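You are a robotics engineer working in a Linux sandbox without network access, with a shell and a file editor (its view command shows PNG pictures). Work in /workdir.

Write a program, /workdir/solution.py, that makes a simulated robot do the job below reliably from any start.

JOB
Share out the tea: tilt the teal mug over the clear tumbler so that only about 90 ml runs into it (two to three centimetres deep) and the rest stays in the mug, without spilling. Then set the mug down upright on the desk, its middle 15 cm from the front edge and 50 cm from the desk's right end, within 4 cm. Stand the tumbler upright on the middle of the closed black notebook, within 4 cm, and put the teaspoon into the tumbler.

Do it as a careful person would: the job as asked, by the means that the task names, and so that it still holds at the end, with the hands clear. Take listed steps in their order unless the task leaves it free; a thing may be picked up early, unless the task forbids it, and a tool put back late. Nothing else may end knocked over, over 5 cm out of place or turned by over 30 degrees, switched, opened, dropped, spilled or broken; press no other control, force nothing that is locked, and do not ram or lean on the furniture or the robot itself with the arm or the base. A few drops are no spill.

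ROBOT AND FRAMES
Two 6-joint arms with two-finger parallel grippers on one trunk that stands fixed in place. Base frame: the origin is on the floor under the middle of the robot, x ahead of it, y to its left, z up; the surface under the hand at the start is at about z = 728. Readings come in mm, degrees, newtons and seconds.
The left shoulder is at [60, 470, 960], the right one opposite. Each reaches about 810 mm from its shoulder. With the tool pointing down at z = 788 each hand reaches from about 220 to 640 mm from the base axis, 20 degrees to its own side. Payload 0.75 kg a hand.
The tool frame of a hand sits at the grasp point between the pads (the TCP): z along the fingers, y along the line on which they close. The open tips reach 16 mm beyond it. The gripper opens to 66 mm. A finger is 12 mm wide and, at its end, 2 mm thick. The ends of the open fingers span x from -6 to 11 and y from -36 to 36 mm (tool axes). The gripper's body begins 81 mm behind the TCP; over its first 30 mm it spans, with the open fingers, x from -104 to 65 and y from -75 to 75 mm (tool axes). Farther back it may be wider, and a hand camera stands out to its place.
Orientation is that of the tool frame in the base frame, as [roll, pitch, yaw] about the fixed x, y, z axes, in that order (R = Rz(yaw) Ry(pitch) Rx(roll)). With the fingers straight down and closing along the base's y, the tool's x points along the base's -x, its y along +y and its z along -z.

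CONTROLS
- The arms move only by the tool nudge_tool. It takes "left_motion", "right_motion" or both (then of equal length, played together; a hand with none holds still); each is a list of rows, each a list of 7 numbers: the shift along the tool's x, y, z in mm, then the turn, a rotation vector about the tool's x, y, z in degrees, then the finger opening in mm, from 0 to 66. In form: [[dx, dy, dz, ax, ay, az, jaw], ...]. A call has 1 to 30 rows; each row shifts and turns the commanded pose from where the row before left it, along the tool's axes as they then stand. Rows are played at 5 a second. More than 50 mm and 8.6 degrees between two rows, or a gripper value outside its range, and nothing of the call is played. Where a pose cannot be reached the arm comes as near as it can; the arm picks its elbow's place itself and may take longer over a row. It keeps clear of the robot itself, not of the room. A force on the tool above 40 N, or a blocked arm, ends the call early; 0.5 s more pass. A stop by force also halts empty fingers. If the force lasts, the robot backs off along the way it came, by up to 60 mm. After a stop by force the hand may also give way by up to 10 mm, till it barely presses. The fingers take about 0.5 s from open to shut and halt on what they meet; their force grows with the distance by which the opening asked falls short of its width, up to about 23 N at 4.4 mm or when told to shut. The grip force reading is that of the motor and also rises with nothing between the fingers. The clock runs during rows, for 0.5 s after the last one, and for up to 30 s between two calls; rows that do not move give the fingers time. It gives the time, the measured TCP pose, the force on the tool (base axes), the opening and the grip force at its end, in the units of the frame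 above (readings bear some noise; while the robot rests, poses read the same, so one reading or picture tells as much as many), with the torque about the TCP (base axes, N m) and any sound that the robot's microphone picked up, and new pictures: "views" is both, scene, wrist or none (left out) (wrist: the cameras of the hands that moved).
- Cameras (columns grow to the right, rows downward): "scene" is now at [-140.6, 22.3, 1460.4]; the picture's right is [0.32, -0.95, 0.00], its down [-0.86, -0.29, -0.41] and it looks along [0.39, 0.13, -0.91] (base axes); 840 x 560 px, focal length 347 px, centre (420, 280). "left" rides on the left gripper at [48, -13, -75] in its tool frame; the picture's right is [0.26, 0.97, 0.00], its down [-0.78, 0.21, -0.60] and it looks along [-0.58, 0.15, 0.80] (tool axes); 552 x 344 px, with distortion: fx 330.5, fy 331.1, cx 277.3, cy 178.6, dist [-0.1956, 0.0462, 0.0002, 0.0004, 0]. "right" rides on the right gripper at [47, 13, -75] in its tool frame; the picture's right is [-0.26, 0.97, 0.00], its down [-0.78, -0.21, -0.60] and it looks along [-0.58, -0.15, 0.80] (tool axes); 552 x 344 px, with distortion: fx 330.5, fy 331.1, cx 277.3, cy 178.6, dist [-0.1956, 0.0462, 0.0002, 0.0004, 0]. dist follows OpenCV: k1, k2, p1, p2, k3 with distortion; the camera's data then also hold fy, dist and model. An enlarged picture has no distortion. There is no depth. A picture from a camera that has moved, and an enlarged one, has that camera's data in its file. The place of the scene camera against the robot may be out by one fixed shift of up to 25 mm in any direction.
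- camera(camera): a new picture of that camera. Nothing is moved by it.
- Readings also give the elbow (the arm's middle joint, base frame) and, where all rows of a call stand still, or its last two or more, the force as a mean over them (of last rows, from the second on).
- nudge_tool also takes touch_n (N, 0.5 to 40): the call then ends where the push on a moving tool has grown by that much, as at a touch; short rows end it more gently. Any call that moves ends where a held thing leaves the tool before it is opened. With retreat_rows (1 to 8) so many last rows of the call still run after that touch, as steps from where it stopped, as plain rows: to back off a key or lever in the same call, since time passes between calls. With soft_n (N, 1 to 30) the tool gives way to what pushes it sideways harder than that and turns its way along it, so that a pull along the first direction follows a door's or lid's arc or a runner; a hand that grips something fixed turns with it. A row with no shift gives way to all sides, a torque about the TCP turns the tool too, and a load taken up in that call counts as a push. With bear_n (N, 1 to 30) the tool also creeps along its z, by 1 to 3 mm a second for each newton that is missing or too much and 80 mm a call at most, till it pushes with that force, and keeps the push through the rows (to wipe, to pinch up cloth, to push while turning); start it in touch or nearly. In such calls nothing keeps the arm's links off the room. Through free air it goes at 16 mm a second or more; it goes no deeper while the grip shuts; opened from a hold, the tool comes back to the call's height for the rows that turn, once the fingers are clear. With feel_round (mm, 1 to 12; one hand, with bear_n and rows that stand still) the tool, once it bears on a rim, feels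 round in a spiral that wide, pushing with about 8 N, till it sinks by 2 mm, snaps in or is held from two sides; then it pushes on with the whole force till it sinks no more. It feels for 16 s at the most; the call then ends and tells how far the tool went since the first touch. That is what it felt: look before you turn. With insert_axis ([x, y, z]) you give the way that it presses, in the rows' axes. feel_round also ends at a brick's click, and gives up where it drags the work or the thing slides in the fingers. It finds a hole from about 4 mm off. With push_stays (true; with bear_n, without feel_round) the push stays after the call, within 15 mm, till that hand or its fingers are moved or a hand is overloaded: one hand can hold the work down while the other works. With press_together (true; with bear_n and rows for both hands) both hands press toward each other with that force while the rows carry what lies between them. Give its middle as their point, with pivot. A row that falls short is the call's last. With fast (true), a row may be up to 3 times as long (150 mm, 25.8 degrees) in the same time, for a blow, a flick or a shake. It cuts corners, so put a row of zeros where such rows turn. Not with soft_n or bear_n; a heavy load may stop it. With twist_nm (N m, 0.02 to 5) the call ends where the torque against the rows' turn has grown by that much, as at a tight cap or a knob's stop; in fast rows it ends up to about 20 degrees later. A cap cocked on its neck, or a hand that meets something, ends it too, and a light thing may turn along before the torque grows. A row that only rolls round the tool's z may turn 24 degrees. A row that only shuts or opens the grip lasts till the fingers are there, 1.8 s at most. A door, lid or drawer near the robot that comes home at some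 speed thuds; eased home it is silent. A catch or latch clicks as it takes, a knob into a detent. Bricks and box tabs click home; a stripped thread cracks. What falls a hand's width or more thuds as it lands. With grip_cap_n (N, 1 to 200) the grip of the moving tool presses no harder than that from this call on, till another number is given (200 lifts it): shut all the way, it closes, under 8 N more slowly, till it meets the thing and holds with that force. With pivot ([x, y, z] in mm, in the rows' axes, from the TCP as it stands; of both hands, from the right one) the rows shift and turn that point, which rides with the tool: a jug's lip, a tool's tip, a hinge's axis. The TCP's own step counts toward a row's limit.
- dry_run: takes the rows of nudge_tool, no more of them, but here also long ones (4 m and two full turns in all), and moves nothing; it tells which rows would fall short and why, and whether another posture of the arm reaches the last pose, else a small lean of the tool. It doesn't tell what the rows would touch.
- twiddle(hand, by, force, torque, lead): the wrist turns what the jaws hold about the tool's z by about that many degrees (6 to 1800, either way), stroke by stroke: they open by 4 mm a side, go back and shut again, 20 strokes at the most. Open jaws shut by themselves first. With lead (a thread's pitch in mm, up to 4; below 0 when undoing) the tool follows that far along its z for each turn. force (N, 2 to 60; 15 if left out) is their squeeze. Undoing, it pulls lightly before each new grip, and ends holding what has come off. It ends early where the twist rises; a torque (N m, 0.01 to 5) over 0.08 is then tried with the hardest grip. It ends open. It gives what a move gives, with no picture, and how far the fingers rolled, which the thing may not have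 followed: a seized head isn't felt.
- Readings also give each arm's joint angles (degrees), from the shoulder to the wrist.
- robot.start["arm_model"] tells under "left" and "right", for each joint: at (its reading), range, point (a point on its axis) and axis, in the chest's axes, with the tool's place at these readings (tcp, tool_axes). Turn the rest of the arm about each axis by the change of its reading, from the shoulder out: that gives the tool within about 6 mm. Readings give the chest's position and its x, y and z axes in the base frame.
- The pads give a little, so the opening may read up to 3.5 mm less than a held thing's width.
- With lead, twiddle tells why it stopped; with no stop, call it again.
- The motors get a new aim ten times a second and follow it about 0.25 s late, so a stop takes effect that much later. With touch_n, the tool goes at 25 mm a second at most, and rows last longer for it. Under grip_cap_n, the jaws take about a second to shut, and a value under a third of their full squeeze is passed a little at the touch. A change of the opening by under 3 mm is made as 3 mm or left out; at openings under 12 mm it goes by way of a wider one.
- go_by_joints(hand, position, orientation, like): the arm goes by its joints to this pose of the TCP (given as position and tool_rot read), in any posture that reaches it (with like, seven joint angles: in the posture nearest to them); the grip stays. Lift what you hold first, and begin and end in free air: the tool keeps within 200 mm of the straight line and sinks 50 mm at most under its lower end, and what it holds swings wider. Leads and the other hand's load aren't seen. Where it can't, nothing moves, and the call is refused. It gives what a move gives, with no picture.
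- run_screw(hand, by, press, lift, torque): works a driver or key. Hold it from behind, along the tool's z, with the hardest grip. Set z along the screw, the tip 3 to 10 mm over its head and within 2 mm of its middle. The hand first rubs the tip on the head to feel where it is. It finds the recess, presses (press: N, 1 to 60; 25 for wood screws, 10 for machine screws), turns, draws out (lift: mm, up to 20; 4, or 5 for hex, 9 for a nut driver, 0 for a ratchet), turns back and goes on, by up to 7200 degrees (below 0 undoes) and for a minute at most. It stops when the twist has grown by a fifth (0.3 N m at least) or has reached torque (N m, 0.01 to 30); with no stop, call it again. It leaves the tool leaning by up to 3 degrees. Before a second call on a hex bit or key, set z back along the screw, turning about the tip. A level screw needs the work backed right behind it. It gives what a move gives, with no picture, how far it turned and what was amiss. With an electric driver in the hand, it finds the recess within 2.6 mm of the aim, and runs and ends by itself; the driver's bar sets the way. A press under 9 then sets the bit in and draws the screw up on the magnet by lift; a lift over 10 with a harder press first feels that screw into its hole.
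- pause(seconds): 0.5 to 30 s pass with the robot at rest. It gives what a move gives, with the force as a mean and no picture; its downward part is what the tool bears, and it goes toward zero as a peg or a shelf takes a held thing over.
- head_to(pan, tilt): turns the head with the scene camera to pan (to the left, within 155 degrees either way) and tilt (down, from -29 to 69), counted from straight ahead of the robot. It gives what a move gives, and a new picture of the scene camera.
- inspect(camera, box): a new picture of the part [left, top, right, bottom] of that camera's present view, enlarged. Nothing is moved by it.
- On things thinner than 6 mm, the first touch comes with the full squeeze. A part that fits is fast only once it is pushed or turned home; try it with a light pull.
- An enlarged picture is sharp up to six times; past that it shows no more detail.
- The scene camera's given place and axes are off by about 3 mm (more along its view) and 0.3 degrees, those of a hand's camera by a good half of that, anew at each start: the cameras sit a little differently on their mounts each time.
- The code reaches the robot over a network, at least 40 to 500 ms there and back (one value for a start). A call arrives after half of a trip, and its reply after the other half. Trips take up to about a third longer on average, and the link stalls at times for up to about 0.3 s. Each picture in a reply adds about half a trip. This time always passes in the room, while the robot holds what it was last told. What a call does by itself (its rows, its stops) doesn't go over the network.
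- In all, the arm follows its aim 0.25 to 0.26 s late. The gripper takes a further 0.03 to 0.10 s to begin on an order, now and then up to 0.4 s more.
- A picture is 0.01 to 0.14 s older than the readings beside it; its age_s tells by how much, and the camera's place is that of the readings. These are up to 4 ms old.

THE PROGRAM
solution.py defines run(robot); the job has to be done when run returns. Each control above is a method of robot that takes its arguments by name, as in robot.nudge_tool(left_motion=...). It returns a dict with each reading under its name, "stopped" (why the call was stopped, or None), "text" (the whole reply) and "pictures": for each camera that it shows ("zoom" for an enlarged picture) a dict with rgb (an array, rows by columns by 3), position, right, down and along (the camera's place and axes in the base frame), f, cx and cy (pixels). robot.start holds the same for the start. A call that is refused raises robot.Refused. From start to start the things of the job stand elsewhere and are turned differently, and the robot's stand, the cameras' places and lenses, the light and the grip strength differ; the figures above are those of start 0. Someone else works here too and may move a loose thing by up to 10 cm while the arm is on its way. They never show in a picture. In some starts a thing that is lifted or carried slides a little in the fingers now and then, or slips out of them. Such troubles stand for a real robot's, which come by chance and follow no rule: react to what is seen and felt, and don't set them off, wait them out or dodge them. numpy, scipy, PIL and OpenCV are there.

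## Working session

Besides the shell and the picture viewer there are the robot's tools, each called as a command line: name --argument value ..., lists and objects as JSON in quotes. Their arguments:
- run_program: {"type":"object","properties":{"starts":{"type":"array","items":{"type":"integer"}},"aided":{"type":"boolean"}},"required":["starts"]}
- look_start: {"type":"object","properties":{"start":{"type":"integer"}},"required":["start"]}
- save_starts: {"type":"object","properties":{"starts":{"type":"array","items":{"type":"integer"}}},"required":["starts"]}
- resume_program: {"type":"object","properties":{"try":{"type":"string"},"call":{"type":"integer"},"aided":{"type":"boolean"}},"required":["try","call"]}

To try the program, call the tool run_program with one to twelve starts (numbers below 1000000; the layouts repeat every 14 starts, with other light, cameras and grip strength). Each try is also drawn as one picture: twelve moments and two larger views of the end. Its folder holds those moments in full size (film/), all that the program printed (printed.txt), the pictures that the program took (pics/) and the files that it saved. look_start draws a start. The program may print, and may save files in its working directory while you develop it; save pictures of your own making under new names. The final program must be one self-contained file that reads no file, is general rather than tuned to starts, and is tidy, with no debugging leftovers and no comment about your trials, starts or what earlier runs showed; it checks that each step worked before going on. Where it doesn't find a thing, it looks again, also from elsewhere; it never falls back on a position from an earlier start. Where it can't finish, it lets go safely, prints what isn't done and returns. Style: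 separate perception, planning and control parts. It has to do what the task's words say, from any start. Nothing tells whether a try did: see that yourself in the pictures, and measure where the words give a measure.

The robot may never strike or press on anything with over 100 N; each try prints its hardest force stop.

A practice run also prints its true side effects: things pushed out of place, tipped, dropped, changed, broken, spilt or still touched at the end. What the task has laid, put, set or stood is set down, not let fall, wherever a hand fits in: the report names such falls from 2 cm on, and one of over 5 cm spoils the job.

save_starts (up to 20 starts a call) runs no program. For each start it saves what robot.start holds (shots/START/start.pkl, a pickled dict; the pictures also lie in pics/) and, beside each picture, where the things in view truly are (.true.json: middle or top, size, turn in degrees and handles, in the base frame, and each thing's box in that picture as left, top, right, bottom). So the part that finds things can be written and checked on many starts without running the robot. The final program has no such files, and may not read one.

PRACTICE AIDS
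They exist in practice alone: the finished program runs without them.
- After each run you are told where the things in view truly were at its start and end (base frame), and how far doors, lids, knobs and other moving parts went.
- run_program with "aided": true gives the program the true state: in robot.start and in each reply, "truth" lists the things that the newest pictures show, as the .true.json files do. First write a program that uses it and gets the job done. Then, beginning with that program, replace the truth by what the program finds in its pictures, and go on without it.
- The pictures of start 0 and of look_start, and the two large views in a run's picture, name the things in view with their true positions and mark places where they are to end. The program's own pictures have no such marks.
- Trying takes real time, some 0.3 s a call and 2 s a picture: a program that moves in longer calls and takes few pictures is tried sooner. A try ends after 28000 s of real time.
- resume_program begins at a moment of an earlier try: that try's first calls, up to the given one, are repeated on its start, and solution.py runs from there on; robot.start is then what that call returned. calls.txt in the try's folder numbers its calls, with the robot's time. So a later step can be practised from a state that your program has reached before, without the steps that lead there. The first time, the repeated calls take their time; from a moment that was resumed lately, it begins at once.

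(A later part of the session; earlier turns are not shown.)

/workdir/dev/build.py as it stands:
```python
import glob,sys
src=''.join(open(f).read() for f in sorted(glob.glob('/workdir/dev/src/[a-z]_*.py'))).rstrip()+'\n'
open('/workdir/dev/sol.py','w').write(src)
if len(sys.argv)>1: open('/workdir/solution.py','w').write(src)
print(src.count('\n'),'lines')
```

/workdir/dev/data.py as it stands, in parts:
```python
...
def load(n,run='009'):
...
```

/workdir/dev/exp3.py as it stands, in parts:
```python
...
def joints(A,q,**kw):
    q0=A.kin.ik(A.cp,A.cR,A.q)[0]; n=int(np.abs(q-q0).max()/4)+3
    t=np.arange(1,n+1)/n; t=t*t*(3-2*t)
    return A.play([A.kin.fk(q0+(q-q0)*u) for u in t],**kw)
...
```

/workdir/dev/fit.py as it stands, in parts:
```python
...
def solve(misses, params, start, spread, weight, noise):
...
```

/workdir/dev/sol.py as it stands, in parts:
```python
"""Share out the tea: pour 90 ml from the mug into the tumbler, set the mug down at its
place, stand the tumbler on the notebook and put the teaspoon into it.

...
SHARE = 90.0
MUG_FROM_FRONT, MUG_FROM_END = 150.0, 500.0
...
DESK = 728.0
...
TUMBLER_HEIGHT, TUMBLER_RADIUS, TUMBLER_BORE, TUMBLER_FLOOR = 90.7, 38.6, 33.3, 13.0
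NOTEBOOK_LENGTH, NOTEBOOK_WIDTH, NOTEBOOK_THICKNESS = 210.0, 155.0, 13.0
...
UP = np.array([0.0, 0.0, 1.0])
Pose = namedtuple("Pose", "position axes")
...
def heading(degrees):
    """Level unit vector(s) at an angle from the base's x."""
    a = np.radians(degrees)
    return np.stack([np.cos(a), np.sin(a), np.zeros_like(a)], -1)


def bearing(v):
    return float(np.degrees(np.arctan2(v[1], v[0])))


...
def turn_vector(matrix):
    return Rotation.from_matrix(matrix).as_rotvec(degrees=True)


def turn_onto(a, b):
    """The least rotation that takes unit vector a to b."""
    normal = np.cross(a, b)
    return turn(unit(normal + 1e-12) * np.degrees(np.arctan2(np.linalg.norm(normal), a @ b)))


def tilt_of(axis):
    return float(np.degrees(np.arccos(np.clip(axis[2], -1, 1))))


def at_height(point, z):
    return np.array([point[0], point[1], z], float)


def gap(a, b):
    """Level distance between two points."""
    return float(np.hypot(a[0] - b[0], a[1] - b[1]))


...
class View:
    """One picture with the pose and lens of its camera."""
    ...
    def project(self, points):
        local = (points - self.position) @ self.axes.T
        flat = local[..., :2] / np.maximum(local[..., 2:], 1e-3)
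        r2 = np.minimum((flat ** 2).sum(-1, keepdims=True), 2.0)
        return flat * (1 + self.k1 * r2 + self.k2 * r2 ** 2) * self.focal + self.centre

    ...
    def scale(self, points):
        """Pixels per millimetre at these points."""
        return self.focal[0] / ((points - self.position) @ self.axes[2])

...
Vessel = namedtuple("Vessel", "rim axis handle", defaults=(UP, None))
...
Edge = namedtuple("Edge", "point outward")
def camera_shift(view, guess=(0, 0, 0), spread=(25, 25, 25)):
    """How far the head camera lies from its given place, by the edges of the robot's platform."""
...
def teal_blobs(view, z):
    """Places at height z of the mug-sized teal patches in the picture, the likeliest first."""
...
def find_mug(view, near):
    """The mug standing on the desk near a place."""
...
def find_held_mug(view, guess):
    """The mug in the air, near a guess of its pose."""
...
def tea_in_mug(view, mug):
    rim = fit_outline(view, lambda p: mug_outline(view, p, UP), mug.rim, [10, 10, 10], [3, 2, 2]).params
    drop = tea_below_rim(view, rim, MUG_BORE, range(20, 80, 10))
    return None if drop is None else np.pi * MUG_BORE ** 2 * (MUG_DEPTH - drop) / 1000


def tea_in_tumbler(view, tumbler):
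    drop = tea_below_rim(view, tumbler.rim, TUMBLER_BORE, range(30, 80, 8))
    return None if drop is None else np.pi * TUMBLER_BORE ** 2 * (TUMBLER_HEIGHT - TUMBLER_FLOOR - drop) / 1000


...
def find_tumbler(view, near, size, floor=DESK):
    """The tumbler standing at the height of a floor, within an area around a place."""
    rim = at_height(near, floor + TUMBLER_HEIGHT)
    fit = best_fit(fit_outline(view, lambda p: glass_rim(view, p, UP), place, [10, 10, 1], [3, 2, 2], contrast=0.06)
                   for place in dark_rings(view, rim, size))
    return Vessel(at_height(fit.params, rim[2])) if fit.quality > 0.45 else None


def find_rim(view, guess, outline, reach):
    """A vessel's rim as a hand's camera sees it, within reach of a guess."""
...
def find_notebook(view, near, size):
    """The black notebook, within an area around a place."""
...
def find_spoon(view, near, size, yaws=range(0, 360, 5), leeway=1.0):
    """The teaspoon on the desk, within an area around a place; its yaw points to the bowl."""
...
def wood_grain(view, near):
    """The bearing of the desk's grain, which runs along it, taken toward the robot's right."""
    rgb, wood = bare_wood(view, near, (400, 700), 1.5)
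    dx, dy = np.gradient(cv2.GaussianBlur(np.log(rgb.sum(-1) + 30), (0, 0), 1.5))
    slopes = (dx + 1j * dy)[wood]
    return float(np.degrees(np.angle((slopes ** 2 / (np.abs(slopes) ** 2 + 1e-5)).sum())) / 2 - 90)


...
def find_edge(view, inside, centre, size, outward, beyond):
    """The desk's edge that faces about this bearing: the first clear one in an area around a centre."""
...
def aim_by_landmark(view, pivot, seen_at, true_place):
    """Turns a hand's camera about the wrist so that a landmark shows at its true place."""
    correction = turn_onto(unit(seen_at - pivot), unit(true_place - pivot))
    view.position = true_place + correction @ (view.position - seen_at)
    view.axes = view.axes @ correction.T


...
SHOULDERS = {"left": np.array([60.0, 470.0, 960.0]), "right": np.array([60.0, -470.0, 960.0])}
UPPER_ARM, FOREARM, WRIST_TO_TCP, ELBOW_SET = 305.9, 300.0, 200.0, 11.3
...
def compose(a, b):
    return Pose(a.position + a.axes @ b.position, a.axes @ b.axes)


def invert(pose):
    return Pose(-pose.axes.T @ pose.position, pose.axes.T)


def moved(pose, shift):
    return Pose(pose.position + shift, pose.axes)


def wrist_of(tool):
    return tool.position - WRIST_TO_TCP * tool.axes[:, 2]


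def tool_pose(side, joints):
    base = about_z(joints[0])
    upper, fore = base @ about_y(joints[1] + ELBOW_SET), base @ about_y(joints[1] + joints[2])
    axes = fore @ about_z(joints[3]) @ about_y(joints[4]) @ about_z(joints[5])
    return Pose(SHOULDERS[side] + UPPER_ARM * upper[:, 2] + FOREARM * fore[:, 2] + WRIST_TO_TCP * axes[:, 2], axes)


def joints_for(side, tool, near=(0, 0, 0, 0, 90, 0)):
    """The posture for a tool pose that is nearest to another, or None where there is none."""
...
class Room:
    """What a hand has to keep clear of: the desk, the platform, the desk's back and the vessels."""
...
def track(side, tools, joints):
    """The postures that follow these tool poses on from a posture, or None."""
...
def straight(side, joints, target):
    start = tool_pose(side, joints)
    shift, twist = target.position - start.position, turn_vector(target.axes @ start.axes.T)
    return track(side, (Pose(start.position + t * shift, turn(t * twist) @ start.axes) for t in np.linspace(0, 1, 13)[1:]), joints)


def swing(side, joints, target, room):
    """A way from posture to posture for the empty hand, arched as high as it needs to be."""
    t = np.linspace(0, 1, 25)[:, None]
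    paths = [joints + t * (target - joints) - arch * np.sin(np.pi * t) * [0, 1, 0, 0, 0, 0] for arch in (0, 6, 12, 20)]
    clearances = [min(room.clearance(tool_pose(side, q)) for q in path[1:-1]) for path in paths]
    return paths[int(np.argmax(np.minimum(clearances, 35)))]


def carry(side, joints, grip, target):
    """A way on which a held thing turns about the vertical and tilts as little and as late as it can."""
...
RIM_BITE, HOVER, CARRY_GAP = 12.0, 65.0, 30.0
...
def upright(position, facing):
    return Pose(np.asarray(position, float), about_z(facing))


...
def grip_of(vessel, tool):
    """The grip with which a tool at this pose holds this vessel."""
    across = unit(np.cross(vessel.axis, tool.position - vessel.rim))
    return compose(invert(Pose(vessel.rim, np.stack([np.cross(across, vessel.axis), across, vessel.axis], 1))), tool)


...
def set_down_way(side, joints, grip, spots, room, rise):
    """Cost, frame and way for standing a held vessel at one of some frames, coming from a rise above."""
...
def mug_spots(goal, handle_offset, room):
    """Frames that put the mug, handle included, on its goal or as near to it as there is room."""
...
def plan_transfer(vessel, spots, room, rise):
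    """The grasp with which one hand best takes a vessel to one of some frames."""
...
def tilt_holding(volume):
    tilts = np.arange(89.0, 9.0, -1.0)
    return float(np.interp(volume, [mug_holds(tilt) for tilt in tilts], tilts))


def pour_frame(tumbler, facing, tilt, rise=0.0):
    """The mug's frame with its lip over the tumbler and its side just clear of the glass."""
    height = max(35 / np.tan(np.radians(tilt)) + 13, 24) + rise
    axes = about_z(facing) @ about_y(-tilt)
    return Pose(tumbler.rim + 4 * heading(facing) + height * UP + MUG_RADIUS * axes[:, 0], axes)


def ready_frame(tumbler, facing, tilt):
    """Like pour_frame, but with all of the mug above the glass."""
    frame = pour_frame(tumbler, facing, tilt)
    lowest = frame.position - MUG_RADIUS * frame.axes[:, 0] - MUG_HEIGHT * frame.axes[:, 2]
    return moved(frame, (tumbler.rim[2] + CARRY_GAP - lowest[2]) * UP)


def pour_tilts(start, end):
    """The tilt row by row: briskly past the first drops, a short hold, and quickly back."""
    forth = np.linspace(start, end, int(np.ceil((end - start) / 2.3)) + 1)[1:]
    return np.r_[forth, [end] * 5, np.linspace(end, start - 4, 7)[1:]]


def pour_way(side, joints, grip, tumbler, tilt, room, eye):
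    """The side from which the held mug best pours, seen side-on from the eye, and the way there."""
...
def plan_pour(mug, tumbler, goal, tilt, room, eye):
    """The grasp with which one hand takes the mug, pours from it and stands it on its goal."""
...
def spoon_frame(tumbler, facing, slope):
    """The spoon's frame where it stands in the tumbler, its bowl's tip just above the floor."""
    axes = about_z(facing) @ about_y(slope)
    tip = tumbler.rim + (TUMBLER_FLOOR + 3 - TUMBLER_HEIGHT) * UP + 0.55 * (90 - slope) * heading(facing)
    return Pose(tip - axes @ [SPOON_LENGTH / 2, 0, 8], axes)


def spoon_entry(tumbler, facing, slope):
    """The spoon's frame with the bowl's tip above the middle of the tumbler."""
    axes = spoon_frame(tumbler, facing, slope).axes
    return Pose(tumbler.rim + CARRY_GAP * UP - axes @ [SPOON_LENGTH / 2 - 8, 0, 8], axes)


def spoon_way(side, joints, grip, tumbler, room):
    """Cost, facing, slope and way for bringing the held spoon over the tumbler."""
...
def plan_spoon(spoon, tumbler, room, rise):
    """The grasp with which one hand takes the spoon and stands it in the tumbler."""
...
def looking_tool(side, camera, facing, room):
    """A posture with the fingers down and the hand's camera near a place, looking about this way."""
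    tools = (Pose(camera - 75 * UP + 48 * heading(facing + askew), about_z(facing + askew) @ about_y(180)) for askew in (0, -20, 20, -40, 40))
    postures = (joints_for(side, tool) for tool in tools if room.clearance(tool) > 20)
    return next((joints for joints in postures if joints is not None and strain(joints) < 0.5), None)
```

```bash
cd /workdir/dev; cat > src/e_arm.py <<'E'
# ======================================================================================
# Control: arms and head
# ======================================================================================

class Mishap(Exception):
    """A step went wrong in a way that a fresh look and a new try may mend."""


def required(value, complaint):
    if value is None:
        raise Mishap(complaint)
    return value


class Arm:
    """Moves one arm through postures, making up for the sag and the friction of its joints."""

    FRICTION = np.array([0.15, 1.0, 0.4, 0.2, 0.15, 0.15])
    MIRROR = {"left": np.array([-1, 1, 1, -1, 1, -1]), "right": np.ones(6)}
    MOST_ROWS = 30

    def __init__(self, robot, side):
        self.robot, self.side = robot, side
        self._read(robot.start)
        self._rebase()
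        self.opening = float(np.clip(self.width, 0, 66))

    def _read(self, reply):
        self.joints = np.delete(reply[f"{self.side}_joint angles"], 2) * self.MIRROR[self.side]
        self.tool = Pose(np.array(reply[f"{self.side}_position"], float),
                         Rotation.from_euler("xyz", reply[f"{self.side}_tool_rot"], degrees=True).as_matrix())
        self.width = reply[f"{self.side}_width"]

    def _rebase(self):
        self.wanted, self.command = self.joints, self.joints
        self.sag, self.slack = np.zeros(6), np.zeros(6)

    def follow(self, postures, pressing=False):
        """Plays one posture per row. Unless the hand is pressing on something, its sag is learned."""
        rows, last = [], tool_pose(self.side, self.command)
        wanted, slack, command = self.wanted, self.slack, self.command
        for posture in postures:
            slack = np.clip(slack + (posture - wanted) / 0.15, -1, 1)
            wanted, command = posture, posture + self.sag + self.FRICTION * slack
            command[2] = max(command[2], ELBOW_SET + 5)
            pose = tool_pose(self.side, command)
            step = compose(invert(last), pose)
            rows.append([*step.position.tolist(), *turn_vector(step.axes).tolist(), self.opening])
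            last = pose
        try:
            reply = self.robot.nudge_tool(**{f"{self.side}_motion": rows})
        except self.robot.Refused as refusal:
            raise Mishap(f"the {self.side} arm refused a move: {refusal}") from refusal
        self._read(reply)
        self.wanted, self.slack, self.command = wanted, slack, command
        if reply["stopped"]:
            self._rebase()
            raise Mishap(f"the {self.side} arm stopped: {reply['stopped']}")
        if not pressing:
            self.sag = np.clip(command - self.joints - self.FRICTION * slack, -5, 5)
            self.wanted = self.joints

    def move(self, path, pace=30.0, pressing=False):
        """Goes along a path of postures, easing in and out, at most pace millimetres a row."""
        tools = [tool_pose(self.side, joints) for joints in path]
        steps = [max(np.linalg.norm(b.position - a.position) / pace, np.linalg.norm(turn_vector(b.axes @ a.axes.T)) / 5.5,
                     np.abs(change).max() / 8, 1e-6) for a, b, change in zip(tools, tools[1:], np.diff(path, axis=0))]
        progress = np.r_[0, np.cumsum(steps)]
        calls = int(np.ceil(1.5 * progress[-1] / (self.MOST_ROWS - 2)))
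        t = np.linspace(0, 1, int(1.5 * progress[-1] / calls) + 2)[1:]
        for call in range(calls):
            marks = (call + np.r_[t * t * (3 - 2 * t), 1]) * progress[-1] / calls
            self.follow(np.stack([np.interp(marks, progress, angles) for angles in path.T], 1), pressing)

    def go(self, posture, room):
        self.move(swing(self.side, self.joints, required(posture, "a place is out of reach"), room), pace=32)

    def reach(self, tool, pace=15.0, within=3.0):
        """Goes straight to a tool pose and makes good what is left of the way."""
        for _ in range(3):
            if np.linalg.norm(tool.position - self.tool.position) < within and \
                    np.linalg.norm(turn_vector(tool.axes @ self.tool.axes.T)) < 1.5:
                break
            self.move(required(straight(self.side, self.joints, tool), "a place is out of reach"), pace)

    def rise(self, height, pace=15.0):
        """Goes straight up as much of a height as the arm can."""
        paths = (straight(self.side, self.joints, moved(self.tool, share * height * UP)) for share in (1, 0.7, 0.4))
        self.move(required(next((path for path in paths if path is not None), None), "the arm cannot rise"), pace)

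    def touch_down(self, most):
        """Lowers the hand in small steps until it falls behind its aim, as it does on meeting something."""
        start = tool_pose(self.side, self.joints)
        for depth in np.arange(4.0, most + 7, 4.0):
            posture = required(joints_for(self.side, moved(start, -depth * UP), self.joints), "a place is out of reach")
            self.follow([(self.wanted + posture) / 2, posture], pressing=True)
            if self.tool.position[2] - (start.position[2] - depth) > 5.5:
                return
        raise Mishap("the hand met nothing where it should have")

    def set_fingers(self, opening, pressing=False):
        self.opening = opening
        self.follow([self.wanted] * 3, pressing)

    def look(self):
        return View(self.robot.camera(camera=self.side)["pictures"][self.side])


class Head:
    """The scene camera, with its place corrected by the platform that it sees."""

    def __init__(self, robot):
        self.robot, self.shift, self.whole = robot, None, None

    def turn(self, pan=0.0, tilt=66.0):
        picture = self.robot.head_to(pan=pan, tilt=tilt)["pictures"]["scene"]
        if self.shift is None:
            self.shift = required(camera_shift(View(picture)), "the platform's edges are not to be seen")
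        shift = camera_shift(View(picture), self.shift, (20, 20, 0.5))
        self.whole = View(picture, self.shift if shift is None else shift)
        self.offset = self.whole.position - picture["position"]
        return self.whole

    def look(self):
        return View(self.robot.camera(camera="scene")["pictures"]["scene"], self.offset)

    def zoom(self, place, span=0.0):
        """An enlarged picture of a place, at least a span wide."""
        size = np.array([self.whole.width, self.whole.height])
        half = np.array([3, 2]) * np.clip(round(span * self.whole.scale(place) / 6), 24, size[1] // 4)
        centre = np.clip(self.whole.project(place).round(), half, size - half)
        box = [int(edge) for edge in (*(centre - half), *(centre + half))]
        return View(self.robot.inspect(camera="scene", box=box)["pictures"]["zoom"], self.offset)


E
cat > src/f_job.py <<'E'
# ======================================================================================
# Control: the job
# ======================================================================================

Load = namedtuple("Load", "arm grip origin rise outline drift")
PARKED = np.array([12.0, -23.0, 115.0, 0.0, 88.0, 0.0])
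SEARCH_PLACES = np.array([[400, -170, DESK], [430, 270, DESK], [300, -520, DESK], [620, 50, DESK]])
SEARCH_AREA = (460, 620)
FRONT_BEVEL, END_BEVEL = 13.0, 7.0  # how far the desk's edges reach beyond where its top is seen to end
RIM_OPENING, SPOON_OPENING = 40.0, 32.0
CLINGING = 12.0  # tea above the lip that a short pour leaves in the mug


class Job:
    def __init__(self, robot):
        self.arms = {side: Arm(robot, side) for side in SHOULDERS}
        self.head = Head(robot)
        self.front = self.goal = self.mug = self.tumbler = self.notebook = self.load = None
        self.in_mug, self.in_tumbler = None, 0.0

    # ---- looking

    def room(self, without=None):
        return Room(self.front, [v for v in (self.mug, self.tumbler) if v is not None and v is not without])

    def views(self, places):
        """Pictures of these places: from the head, then from a hand if the hands are free."""
        for place in places:
            yield self.head.zoom(place, 700), place
        for place in places if self.load is None else ():
            arm = min(self.arms.values(), key=lambda arm: gap(place, SHOULDERS[arm.side]))
            facing = bearing(place - SHOULDERS[arm.side])
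            posture = looking_tool(arm.side, at_height(place - 170 * heading(facing), DESK + 360), facing, self.room())
            if posture is not None:
                arm.go(posture, self.room())
                view = arm.look()
                arm.go(PARKED, self.room())
                yield view, place

    def seek(self, name, finder, first=None):
        places = [*([] if first is None else [at_height(first, DESK)]), *SEARCH_PLACES]
        return required(next(filter(None, (finder(*sight) for sight in self.views(places))), None), f"the {name} is not to be found")

    def locate_mug(self):
        def finder(view, _):
            for place in teal_blobs(view, DESK + 35)[:2]:
                mug = find_mug(self.head.zoom(at_height(place, DESK + 50)), place)
                if mug:
                    return mug

        self.mug = self.seek("mug", finder, self.mug and self.mug.rim)

    def locate_tumbler(self):
        def finder(view, place):
            tumbler = find_tumbler(view, place, SEARCH_AREA)
            return tumbler and self.see_tumbler(tumbler.rim)

        self.tumbler = (self.tumbler and self.see_tumbler(self.tumbler.rim)) or self.seek("tumbler", finder, self.tumbler and self.tumbler.rim)

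    def see_tumbler(self, near):
        """The tumbler if it stands near a place, on the desk or on the notebook."""
        on_notebook = self.notebook is not None and gap(near, self.notebook.centre) < 70
        return find_tumbler(self.head.zoom(near - 25 * UP), near, (70, 70), DESK + NOTEBOOK_THICKNESS * on_notebook)

    def locate_notebook(self):
        self.notebook = self.seek("notebook", lambda view, place: find_notebook(view, place, SEARCH_AREA),
                                  self.notebook.centre if self.notebook else SEARCH_PLACES[:2].mean(0))

    def locate_spoon(self):
        return self.seek("teaspoon", lambda view, place: find_spoon(view, place, SEARCH_AREA), SEARCH_PLACES[1])

    def locate_goal(self):
        """The mug's goal, from the desk's right end (by the head) and its front edge (by a hand)."""
        self.locate_mug()
        along = wood_grain(self.head.zoom(self.mug.rim, 700), self.mug.rim)
        stretch = self.mug.rim + 600 * heading(along) + 150 * heading(along + 90)
        ends = (find_edge(self.head.turn(pan, 52), self.mug.rim, stretch, (1000, 700), along, 60) for pan in (-45, -25, -60))
        end = next(filter(None, ends), None)
        self.head.turn()
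        end = required(end, "the desk's right end is not to be found")
        front = required(next(filter(None, self.front_edges(end.outward - 90)), None), "the desk's front edge is not to be found")
        self.front = Edge(front.point + FRONT_BEVEL * heading(front.outward), end.outward - 90)
        normals = heading(np.array([self.front.outward, end.outward]))
        offsets = [self.front.point @ normals[0] - MUG_FROM_FRONT, end.point @ normals[1] + END_BEVEL - MUG_FROM_END]
        self.goal = at_height(np.linalg.solve(normals[:, :2], offsets), DESK)

    def front_edges(self, outward):
        """What the right hand sees of the front edge, with the mug as its landmark, from place after place."""
        arm = self.arms["right"]
        for back, height in ((70, 300), (40, 340), (100, 270)):
            posture = looking_tool(arm.side, at_height(self.mug.rim - back * heading(outward), DESK + height), outward, self.room())
            if posture is None:
                continue
            arm.go(posture, self.room())
            view = arm.look()
            mug = find_mug(self.head.zoom(self.mug.rim - 45 * UP), self.mug.rim)
            seen = mug and find_rim(view, mug, white_rim, 30)
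            if seen:
                aim_by_landmark(view, wrist_of(arm.tool), seen.rim, mug.rim)
                yield find_edge(view, mug.rim, mug.rim + 200 * heading(outward), (400, 400), outward, 0)

    # ---- taking and leaving things

    def park(self):
        for arm in self.arms.values():
            if np.abs(arm.joints - PARKED).max() > 5:
                if arm.tool.position[2] < DESK + 170:
                    arm.rise(DESK + 190 - arm.tool.position[2])
                arm.go(PARKED, self.room())

    def take_vessel(self, vessel, grasp, outline, rise):
        """Comes down over the rim under the hand's camera, grips the wall and lifts."""
        arm = self.arms[grasp.side]
        tool = compose(grasp.frame, grasp.grip)
        arm.opening = RIM_OPENING
        arm.go(joints_for(arm.side, moved(tool, HOVER * UP)), self.room())
        seen = vessel
        for height, reach in ((34, 20), (0, 10), (0, 0)):
            seen = required(find_rim(arm.look(), seen, outline, reach), "the rim is not where it was")
            if np.linalg.norm(seen.rim - vessel.rim) > 40:
                raise Mishap("the rim is not where it was")
            arm.reach(moved(tool, seen.rim - vessel.rim + height * UP), pace=10)
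        arm.set_fingers(0.0)
        if not 1.0 < arm.width < 10:
            raise Mishap(f"the fingers closed to {arm.width:.0f} mm on the rim")
        self.load = Load(arm, grasp.grip, grasp.frame, rise, outline, seen.rim - vessel.rim)
        arm.reach(moved(arm.tool, rise * UP), within=10)
        self.check_load()

    def check_load(self):
        """Makes sure that the thing is still held, and sees how a vessel sits in the fingers."""
        arm, grip, outline = self.load.arm, self.load.grip, self.load.outline
        if arm.width < 1.0:
            self.load = None
            raise Mishap("what the hand held has slipped out")
        if outline:
            frame = compose(arm.tool, invert(grip))
            seen = find_rim(arm.look(), Vessel(frame.position, frame.axes[:, 2]), outline, 0)
            if seen:
                self.load = self.load._replace(grip=grip_of(seen, arm.tool))

    def stand(self, frame, drift):
        """Lowers the load from above a frame until it bears, lets go and rises."""
        arm = self.load.arm
        arm.reach(moved(compose(frame, self.load.grip), drift + 14 * UP), pace=10)
        arm.touch_down(40)
        arm.set_fingers(RIM_OPENING if self.load.outline else SPOON_OPENING)
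        self.load = None
        arm.rise(HOVER)

    def put_back(self):
        """Returns what a hand holds to where it was taken from."""
        arm, grip, origin, rise, _, drift = self.load
        arm.rise(40)
        way = required(carry(arm.side, arm.joints, grip, moved(origin, rise * UP)), "there is no way back")
        arm.move(way, pace=20)
        self.stand(origin, drift)

    def recover(self):
        """Leaves the hands empty, open and out of the way."""
        if self.load and self.load.arm.width >= 1.0:
            self.put_back()
        self.load = None
        for arm in self.arms.values():
            if arm.opening < SPOON_OPENING:
                arm.set_fingers(SPOON_OPENING)
        self.park()

    # ---- the steps

    def survey(self):
        self.park()
        self.head.turn()
        self.locate_goal()
        self.park()

    def share_tea(self):
        """Pours the tumbler's share and stands the mug on its goal."""
        self.locate_mug()
        self.locate_tumbler()
        self.in_mug = required(tea_in_mug(self.head.zoom(self.mug.rim - 45 * UP), self.mug), "the tea in the mug is not to be seen")
        eye = self.head.whole.position
        grasp = required(plan_pour(self.mug, self.tumbler, self.goal, self.ready_tilt(), self.room(), eye), "no hand can pour")
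        self.take_vessel(self.mug, grasp, white_rim, TUMBLER_HEIGHT + CARRY_GAP)
        for _ in range(3):
            if self.in_tumbler < SHARE - 13:
                self.pour()
        self.stand_mug(self.mug.handle - bearing(grasp.frame.axes[:, 0]))
        self.park()

    def ready_tilt(self):
        return min(tilt_holding(self.in_mug) - 20, 45)

    def mug_error(self, drift):
        """Where the head sees the held mug, against where the arm's readings put it."""
        arm = self.load.arm
        frame = compose(arm.tool, invert(self.load.grip))
        guess = Vessel(frame.position - drift, frame.axes[:, 2])
        view = self.head.zoom(guess.rim - 45 * guess.axis)
        seen = required(find_held_mug(view, guess), "the mug is not to be seen in the hand")
        twist = turn_onto(guess.axis, seen.axis)
        wrist = wrist_of(arm.tool)
        frame = Pose(wrist + twist @ (frame.position - wrist), twist @ frame.axes)
        return compose(invert(frame), arm.tool), frame.position - seen.rim, view

    def pour(self):
        arm = self.load.arm
        ready, onset = self.ready_tilt(), tilt_holding(self.in_mug)
        for _ in range(3):
            tumbler = self.tumbler
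            _, facing, way = required(pour_way(arm.side, arm.joints, self.load.grip, tumbler, ready, self.room(self.mug),
                                               self.head.whole.position), "there is no way to pour")
            arm.move(way, pace=22)
            self.locate_tumbler()
            if gap(self.tumbler.rim, tumbler.rim) < 15:
                break
        self.check_load()
        grip, drift, _ = self.mug_error(self.load.drift)
        start = pour_frame(self.tumbler, facing, onset - 9)
        for rise in (15, 0, 0, 0):
            target = moved(compose(start, grip), drift + rise * UP)
            if np.linalg.norm(target.position - arm.tool.position) < 3:
                break
            arm.reach(target, pace=8, within=2)
            grip, drift, view = self.mug_error(drift)
        seen = find_tumbler(view, self.tumbler.rim, (30, 30))
        if seen is None or gap(seen.rim, self.tumbler.rim) > 8:
            raise Mishap("the tumbler is not where it was")
        end = min(tilt_holding(self.in_mug + self.in_tumbler - SHARE - CLINGING), 88)
        tools = [moved(compose(pour_frame(self.tumbler, facing, tilt), grip), drift) for tilt in pour_tilts(onset - 9, end)]
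        arm.follow(required(track(arm.side, tools, arm.joints), "there is no way to pour")[1:])
        arm.reach(moved(compose(ready_frame(self.tumbler, facing, ready), grip), drift), pace=10, within=10)
        poured = required(tea_in_tumbler(self.head.zoom(self.tumbler.rim - 25 * UP), self.tumbler), "no tea is to be seen in the tumbler")
        self.in_mug, self.in_tumbler = self.in_mug + self.in_tumbler - poured, poured
        print(f"The tumbler holds {poured:.0f} ml and the mug {self.in_mug:.0f} ml.")

    def stand_mug(self, handle_offset):
        arm, room = self.load.arm, self.room(self.mug)
        spots = mug_spots(self.goal, handle_offset, room)
        _, frame, way = required(set_down_way(arm.side, arm.joints, self.load.grip, spots, room, self.load.rise), "the mug's goal is out of reach")
        arm.move(way, pace=22)
        self.check_load()
        arm.reach(moved(compose(frame, self.load.grip), self.load.drift + 40 * UP), within=8)
        grip, drift, _ = self.mug_error(self.load.drift)
        self.load = self.load._replace(grip=grip)
        self.stand(frame, drift - 6 * UP)
        self.mug = Vessel(frame.position, UP, bearing(frame.axes[:, 0]) + handle_offset)

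    def notebook_spots(self):
        return [(0.0, upright(self.notebook.centre + TUMBLER_HEIGHT * UP, facing)) for facing in range(0, 360, 15)]

    def stand_tumbler(self):
        self.locate_notebook()
        self.locate_tumbler()
        room, rise = self.room(self.tumbler), 45.0
        grasp = required(plan_transfer(self.tumbler, self.notebook_spots(), room, rise), "no hand reaches both tumbler and notebook")
        self.take_vessel(self.tumbler, grasp, glass_rim, rise + NOTEBOOK_THICKNESS)
        arm = self.load.arm
        for _ in range(3):
            notebook = self.notebook
            _, frame, way = required(set_down_way(arm.side, arm.joints, self.load.grip, self.notebook_spots(), room, rise), "the notebook is out of reach")
            arm.move(way, pace=20)
            self.locate_notebook()
            if gap(self.notebook.centre, notebook.centre) < 15:
                break
        self.check_load()
        self.stand(frame, self.load.drift)
        self.tumbler = Vessel(frame.position)
        self.park()

    def take_spoon(self, spoon, grasp):
        """Comes down over the handle under the hand's camera, feels for the desk, grips and lifts."""
        arm, rise = self.arms[grasp.side], 130.0
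        askew = bearing(grasp.frame.axes[:, 0]) - spoon.yaw
        arm.opening = 66.0
        arm.go(joints_for(arm.side, compose(compose(grasp.frame, grasp.grip), Pose(np.array([25.0, 0, -70]), np.eye(3)))), self.room())
        seen = spoon
        for height, leeway in ((30, 30), (7, 12)):
            seen = required(find_spoon(arm.look(), seen.centre, (2 * leeway,) * 2, seen.yaw + np.arange(-12, 13, 3), 10), "the teaspoon is not where it was")
            arm.opening = 50.0 if height > 10 else SPOON_OPENING
            arm.reach(moved(compose(upright(seen.centre, seen.yaw + askew), grasp.grip), height * UP), pace=10, within=2)
        arm.touch_down(25)
        arm.look()
        arm.set_fingers(0.0, pressing=True)
        if not 2.0 < arm.width < 14:
            raise Mishap(f"the fingers closed to {arm.width:.0f} mm on the teaspoon")
        self.load = Load(arm, grasp.grip, grasp.frame, rise, None, seen.centre - spoon.centre)
        arm.rise(rise)
        self.check_load()

    def put_spoon(self):
        self.locate_tumbler()
        spoon = self.locate_spoon()
        self.take_spoon(spoon, required(plan_spoon(spoon, self.tumbler, self.room(), 130), "no hand reaches the teaspoon"))
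        arm, grip = self.load.arm, self.load.grip
        _, facing, slope, way = required(spoon_way(arm.side, arm.joints, grip, self.tumbler, self.room()), "the tumbler is out of reach")
        arm.move(way, pace=25)
        self.check_load()
        seen = Vessel(find_rim(arm.look(), self.tumbler, glass_rim, 20).rim)
        self.head.zoom(self.tumbler.rim)
        arm.reach(compose(spoon_entry(seen, facing, slope), grip))
        arm.reach(compose(spoon_frame(seen, facing, slope), grip), pace=8)
        arm.look()
        self.head.zoom(self.tumbler.rim)
        arm.set_fingers(SPOON_OPENING)
        self.load = None
        arm.reach(moved(arm.tool, 20 * UP - 50 * arm.tool.axes[:, 2]), within=10)
        self.park()
        self.head.zoom(self.tumbler.rim)


def run(robot):
    job = Job(robot)
    for step in (job.survey, job.share_tea, job.stand_tumbler, job.put_spoon):
        step()
E
cat > trace.py <<'E'
"""dev wrapper: logs perception results and arm moves to log.txt"""
import sol,numpy as np,traceback,time,pickle,os
np.set_printoptions(precision=1,suppress=True,linewidth=220)
F=None; ST={'call':0,'truth':{},'depth':0}
def log(*a): print(*a,file=F,flush=True)
def fmt(x):
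    if isinstance(x,tuple) and hasattr(x,'_fields'):
        if isinstance(x,sol.Vessel): return f"rim{x.rim} tilt {sol.tilt_of(x.axis):.1f}@{sol.bearing(x.axis):.0f} h{x.handle if x.handle is None else round(x.handle)}"
        if isinstance(x,sol.Flat): return f"{x.centre} yaw {x.yaw:.0f}"
        if isinstance(x,sol.Edge): return f"{x.point} out {x.outward:.1f}"
        if isinstance(x,sol.Grasp): return f"{x.side} face {sol.bearing(x.frame.axes[:,0]):.0f} lean {np.degrees(np.arcsin(sol.compose(x.frame,x.grip).axes[2,0])):.0f}"
    if isinstance(x,float): return f"{x:.1f}"
    return str(x)
Q=[];M=[]
def install():
    fo=sol.fit_outline; bm=sol.best_match
    def f1(*a,**k): r=fo(*a,**k); Q.append(r.quality); return r
    def f2(*a): r=bm(*a); M.append(r[0]); return r
    sol.fit_outline=f1; sol.best_match=f2
    def wrapf(name):
        f=getattr(sol,name)
        def g(*a,**k):
            Q.clear(); M.clear(); r=f(*a,**k)
            log(f"  [{ST['call']}] {name}: {fmt(r)} q={max(Q) if Q else 0:.2f}"+(f" m={M[-1]:.2f}" if M else '')+(f" pic={getattr(a[0],'tag','')}" if isinstance(a[0],sol.View) else '')); return r
        setattr(sol,name,g)
    for n in 'camera_shift find_mug find_held_mug tea_in_mug tea_in_tumbler find_tumbler find_rim find_notebook find_spoon find_edge plan_pour plan_transfer plan_spoon'.split():
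        if hasattr(sol,n): wrapf(n)
    vi=sol.View.__init__
    def vinit(s,p,*a): vi(s,p,*a); s.tag=ST['call']; ST['views'].append((ST['call'],s.position.copy()))
    sol.View.__init__=vinit
    fl=sol.Arm.follow
    def follow(s,P,*a,**k):
        try: fl(s,P,*a,**k)
        finally:
            w=sol.tool_pose(s.side,P[-1]); log(f"  [{ST['call']}] {s.side[0]} n={len(P)} at {s.tool.position} err {s.tool.position-w.position} w={s.width} t={ST['clock']:.0f}")
    sol.Arm.follow=follow
    for n,f in list(vars(sol.Job).items()):
        if callable(f) and n in 'survey share_tea pour stand_mug stand_tumbler put_spoon take_spoon take_vessel check_load stand put_back recover mug_error locate_goal review'.split():
            def mk(n,f):
                def g(s,*a,**k):
                    if n not in('check_load','mug_error'): log(f"{n} [{ST['call']}]",TR())
                    try: r=f(s,*a,**k)
                    except sol.Mishap as e: log('MISHAP in',n,e); raise
                    if n=='check_load' and s.load: log('  grip',s.load.grip.position,s.load.grip.axes[:,2]*57.3,'drift',s.load.drift)
                    if n=='mug_error': log('  mug_error grip',r[0].position,r[0].axes[:,2]*57.3,'drift',r[1])
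                    if n=='locate_goal': log('  goal',s.goal)
                    return r
                return g
            setattr(sol.Job,n,mk(n,f))
def TR():
    return ' '.join(f"{k[:3]}{t['centre']}/{t.get('yaw')}/{t.get('tilt')}" for k,t in ST['truth'].items())
class Spy:
    def __init__(s,robot): s.r=robot; s.start=robot.start; s.Refused=robot.Refused
    def __getattr__(s,n):
        f=getattr(s.r,n)
        def g(**k):
            r=f(**k); ST['call']+=1; ST['clock']=r.get('clock',0)
            for t in r.get('truth') or []:
                if t['name'] in('mug','tumbler','notebook','teaspoon'): ST['truth'][t['name']]=t
            ST['all'].append((ST['call'],n,{a:b for a,b in r.items()}))
            if r.get('stopped'): log('STOPPED',r['stopped'],'|',r['text'][:300])
            return r
        return g
def run(robot):
    global F
    F=open('log.txt','w'); ST['views']=[]; ST['all']=[]; ST['clock']=0; install()
    try: sol.run(Spy(robot))
    except Exception: log(traceback.format_exc()); print(traceback.format_exc()[-300:])
    finally: pickle.dump(dict(calls=ST['all'],views=dict(ST['views'])),open('trace.pkl','wb'))
E
mv trace.py tracer.py; python build.py; cat > ../solution.py <<'E'
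import sys
sys.path.insert(0,'/workdir/dev')
from tracer import run
E
cp ../solution.py stub.py
```

```text
1356 lines
```

run_program --starts '[0]' --aided true

```text
start 0: the program ran to its end; ended at 195 s after 98 calls; force stops 1, the hardest at 52 N; side effects: none; picture: runs/013_start0/film.png
truly, at the start (base frame, mm): mug middle [378.0, -285.0, 775.0], turned -93.0 degrees; tumbler middle [289.0, -140.0, 774.0], turned -37.0 degrees; desk front top [335.0, -100.0, 728.0], turned -90.0 degrees; notebook middle [371.0, 76.0, 734.0], turned 149.0 degrees; teaspoon middle [320.0, 323.0, 735.0], turned -180.0 degrees; memory card middle [496.0, -168.0, 729.0], turned -78.0 degrees; monitor power button middle [671.0, -215.0, 868.0], slid to -0.0 (shut 0.0, open 2.0); enter key middle [534.0, -110.0, 736.0], slid to -0.0 (shut 0.0, open 2.0); keypad point key middle [534.0, -92.0, 736.0], slid to -0.0 (shut 0.0, open 2.0); usb stick middle [579.0, -172.0, 732.0], turned -105.0 degrees; keypad three key middle [552.0, -92.0, 738.0], slid to -0.0 (shut 0.0, open 2.0); wireless mouse middle [595.0, -338.0, 752.0], turned -104.0 degrees; keypad zero key middle [533.0, -66.0, 736.0], slid to -0.0 (shut 0.0, open 2.0); keypad plus key middle [571.0, -109.0, 739.0], slid to -0.0 (shut 0.0, open 2.0); keypad two key middle [552.0, -74.0, 738.0], slid to -0.0 (shut 0.0, open 2.0); keypad six key middle [571.0, -91.0, 739.0], slid to -0.0 (shut 0.0, open 2.0)
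truly, at the end (base frame, mm): mug middle [339.0, -274.0, 775.0], turned -138.0 degrees; tumbler middle [378.0, 71.0, 787.0], turned 169.0 degrees; desk front top [335.0, -100.0, 728.0], turned -90.0 degrees; notebook middle [371.0, 76.0, 734.0], turned 149.0 degrees; teaspoon middle [321.0, 329.0, 735.0], turned -177.0 degrees; ctrl key middle [527.0, 258.0, 736.0], slid to -0.0 (shut 0.0, open 2.0); opt key middle [527.0, 235.0, 736.0], slid to -0.0 (shut 0.0, open 2.0); shift key middle [545.0, 251.0, 738.0], slid to -0.0 (shut 0.0, open 2.0); alt key middle [528.0, 213.0, 736.0], slid to -0.0 (shut 0.0, open 2.0); z key middle [546.0, 223.0, 738.0], slid to -0.0 (shut 0.0, open 2.0); caps key middle [564.0, 256.0, 739.0], slid to -0.0 (shut 0.0, open 2.0); x key middle [546.0, 205.0, 738.0], slid to -0.0 (shut 0.0, open 2.0); a key middle [564.0, 232.0, 739.0], slid to -0.0 (shut 0.0, open 2.0); c key middle [547.0, 187.0, 738.0], slid to -0.0 (shut 0.0, open 2.0); tab key middle [582.0, 259.0, 741.0], slid to -0.0 (shut 0.0, open 2.0); s key middle [565.0, 214.0, 739.0], slid to -0.0 (shut 0.0, open 2.0)
truly, parts that move: monitor power button slides from 0 (shut) to 2 (open) mm: -0 at the start, -0 to -0 on the way, -0 at the end; enter key slides from 0 (shut) to 2 (open) mm: -0 at the start, -0 to -0 on the way, -0 at the end; keypad point key slides from 0 (shut) to 2 (open) mm: -0 at the start, -0 to -0 on the way, -0 at the end; keypad three key slides from 0 (shut) to 2 (open) mm: -0 at the start, -0 to -0 on the way, -0 at the end; keypad zero key slides from 0 (shut) to 2 (open) mm: -0 at the start, -0 to -0 on the way, -0 at the end; keypad plus key slides from 0 (shut) to 2 (open) mm: -0 at the start, -0 to -0 on the way, -0 at the end; keypad two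 key slides from 0 (shut) to 2 (open) mm: -0 at the start, -0 to -0 on the way, -0 at the end; keypad six key slides from 0 (shut) to 2 (open) mm: -0 at the start, -0 to -0 on the way, -0 at the end
The tumbler holds 94 ml and the mug 36 ml.
dir/dev/sol.py", line 964, in follow
    raise Mishap(f"the {self.side} arm stopped: {reply['stopped']}")
sol.Mishap: the left arm stopped: stopped in row 1 (left hand): the force on the tool passed its limit at 52 N (the readings are from after the stop); the commanded pose is now the measured one
```

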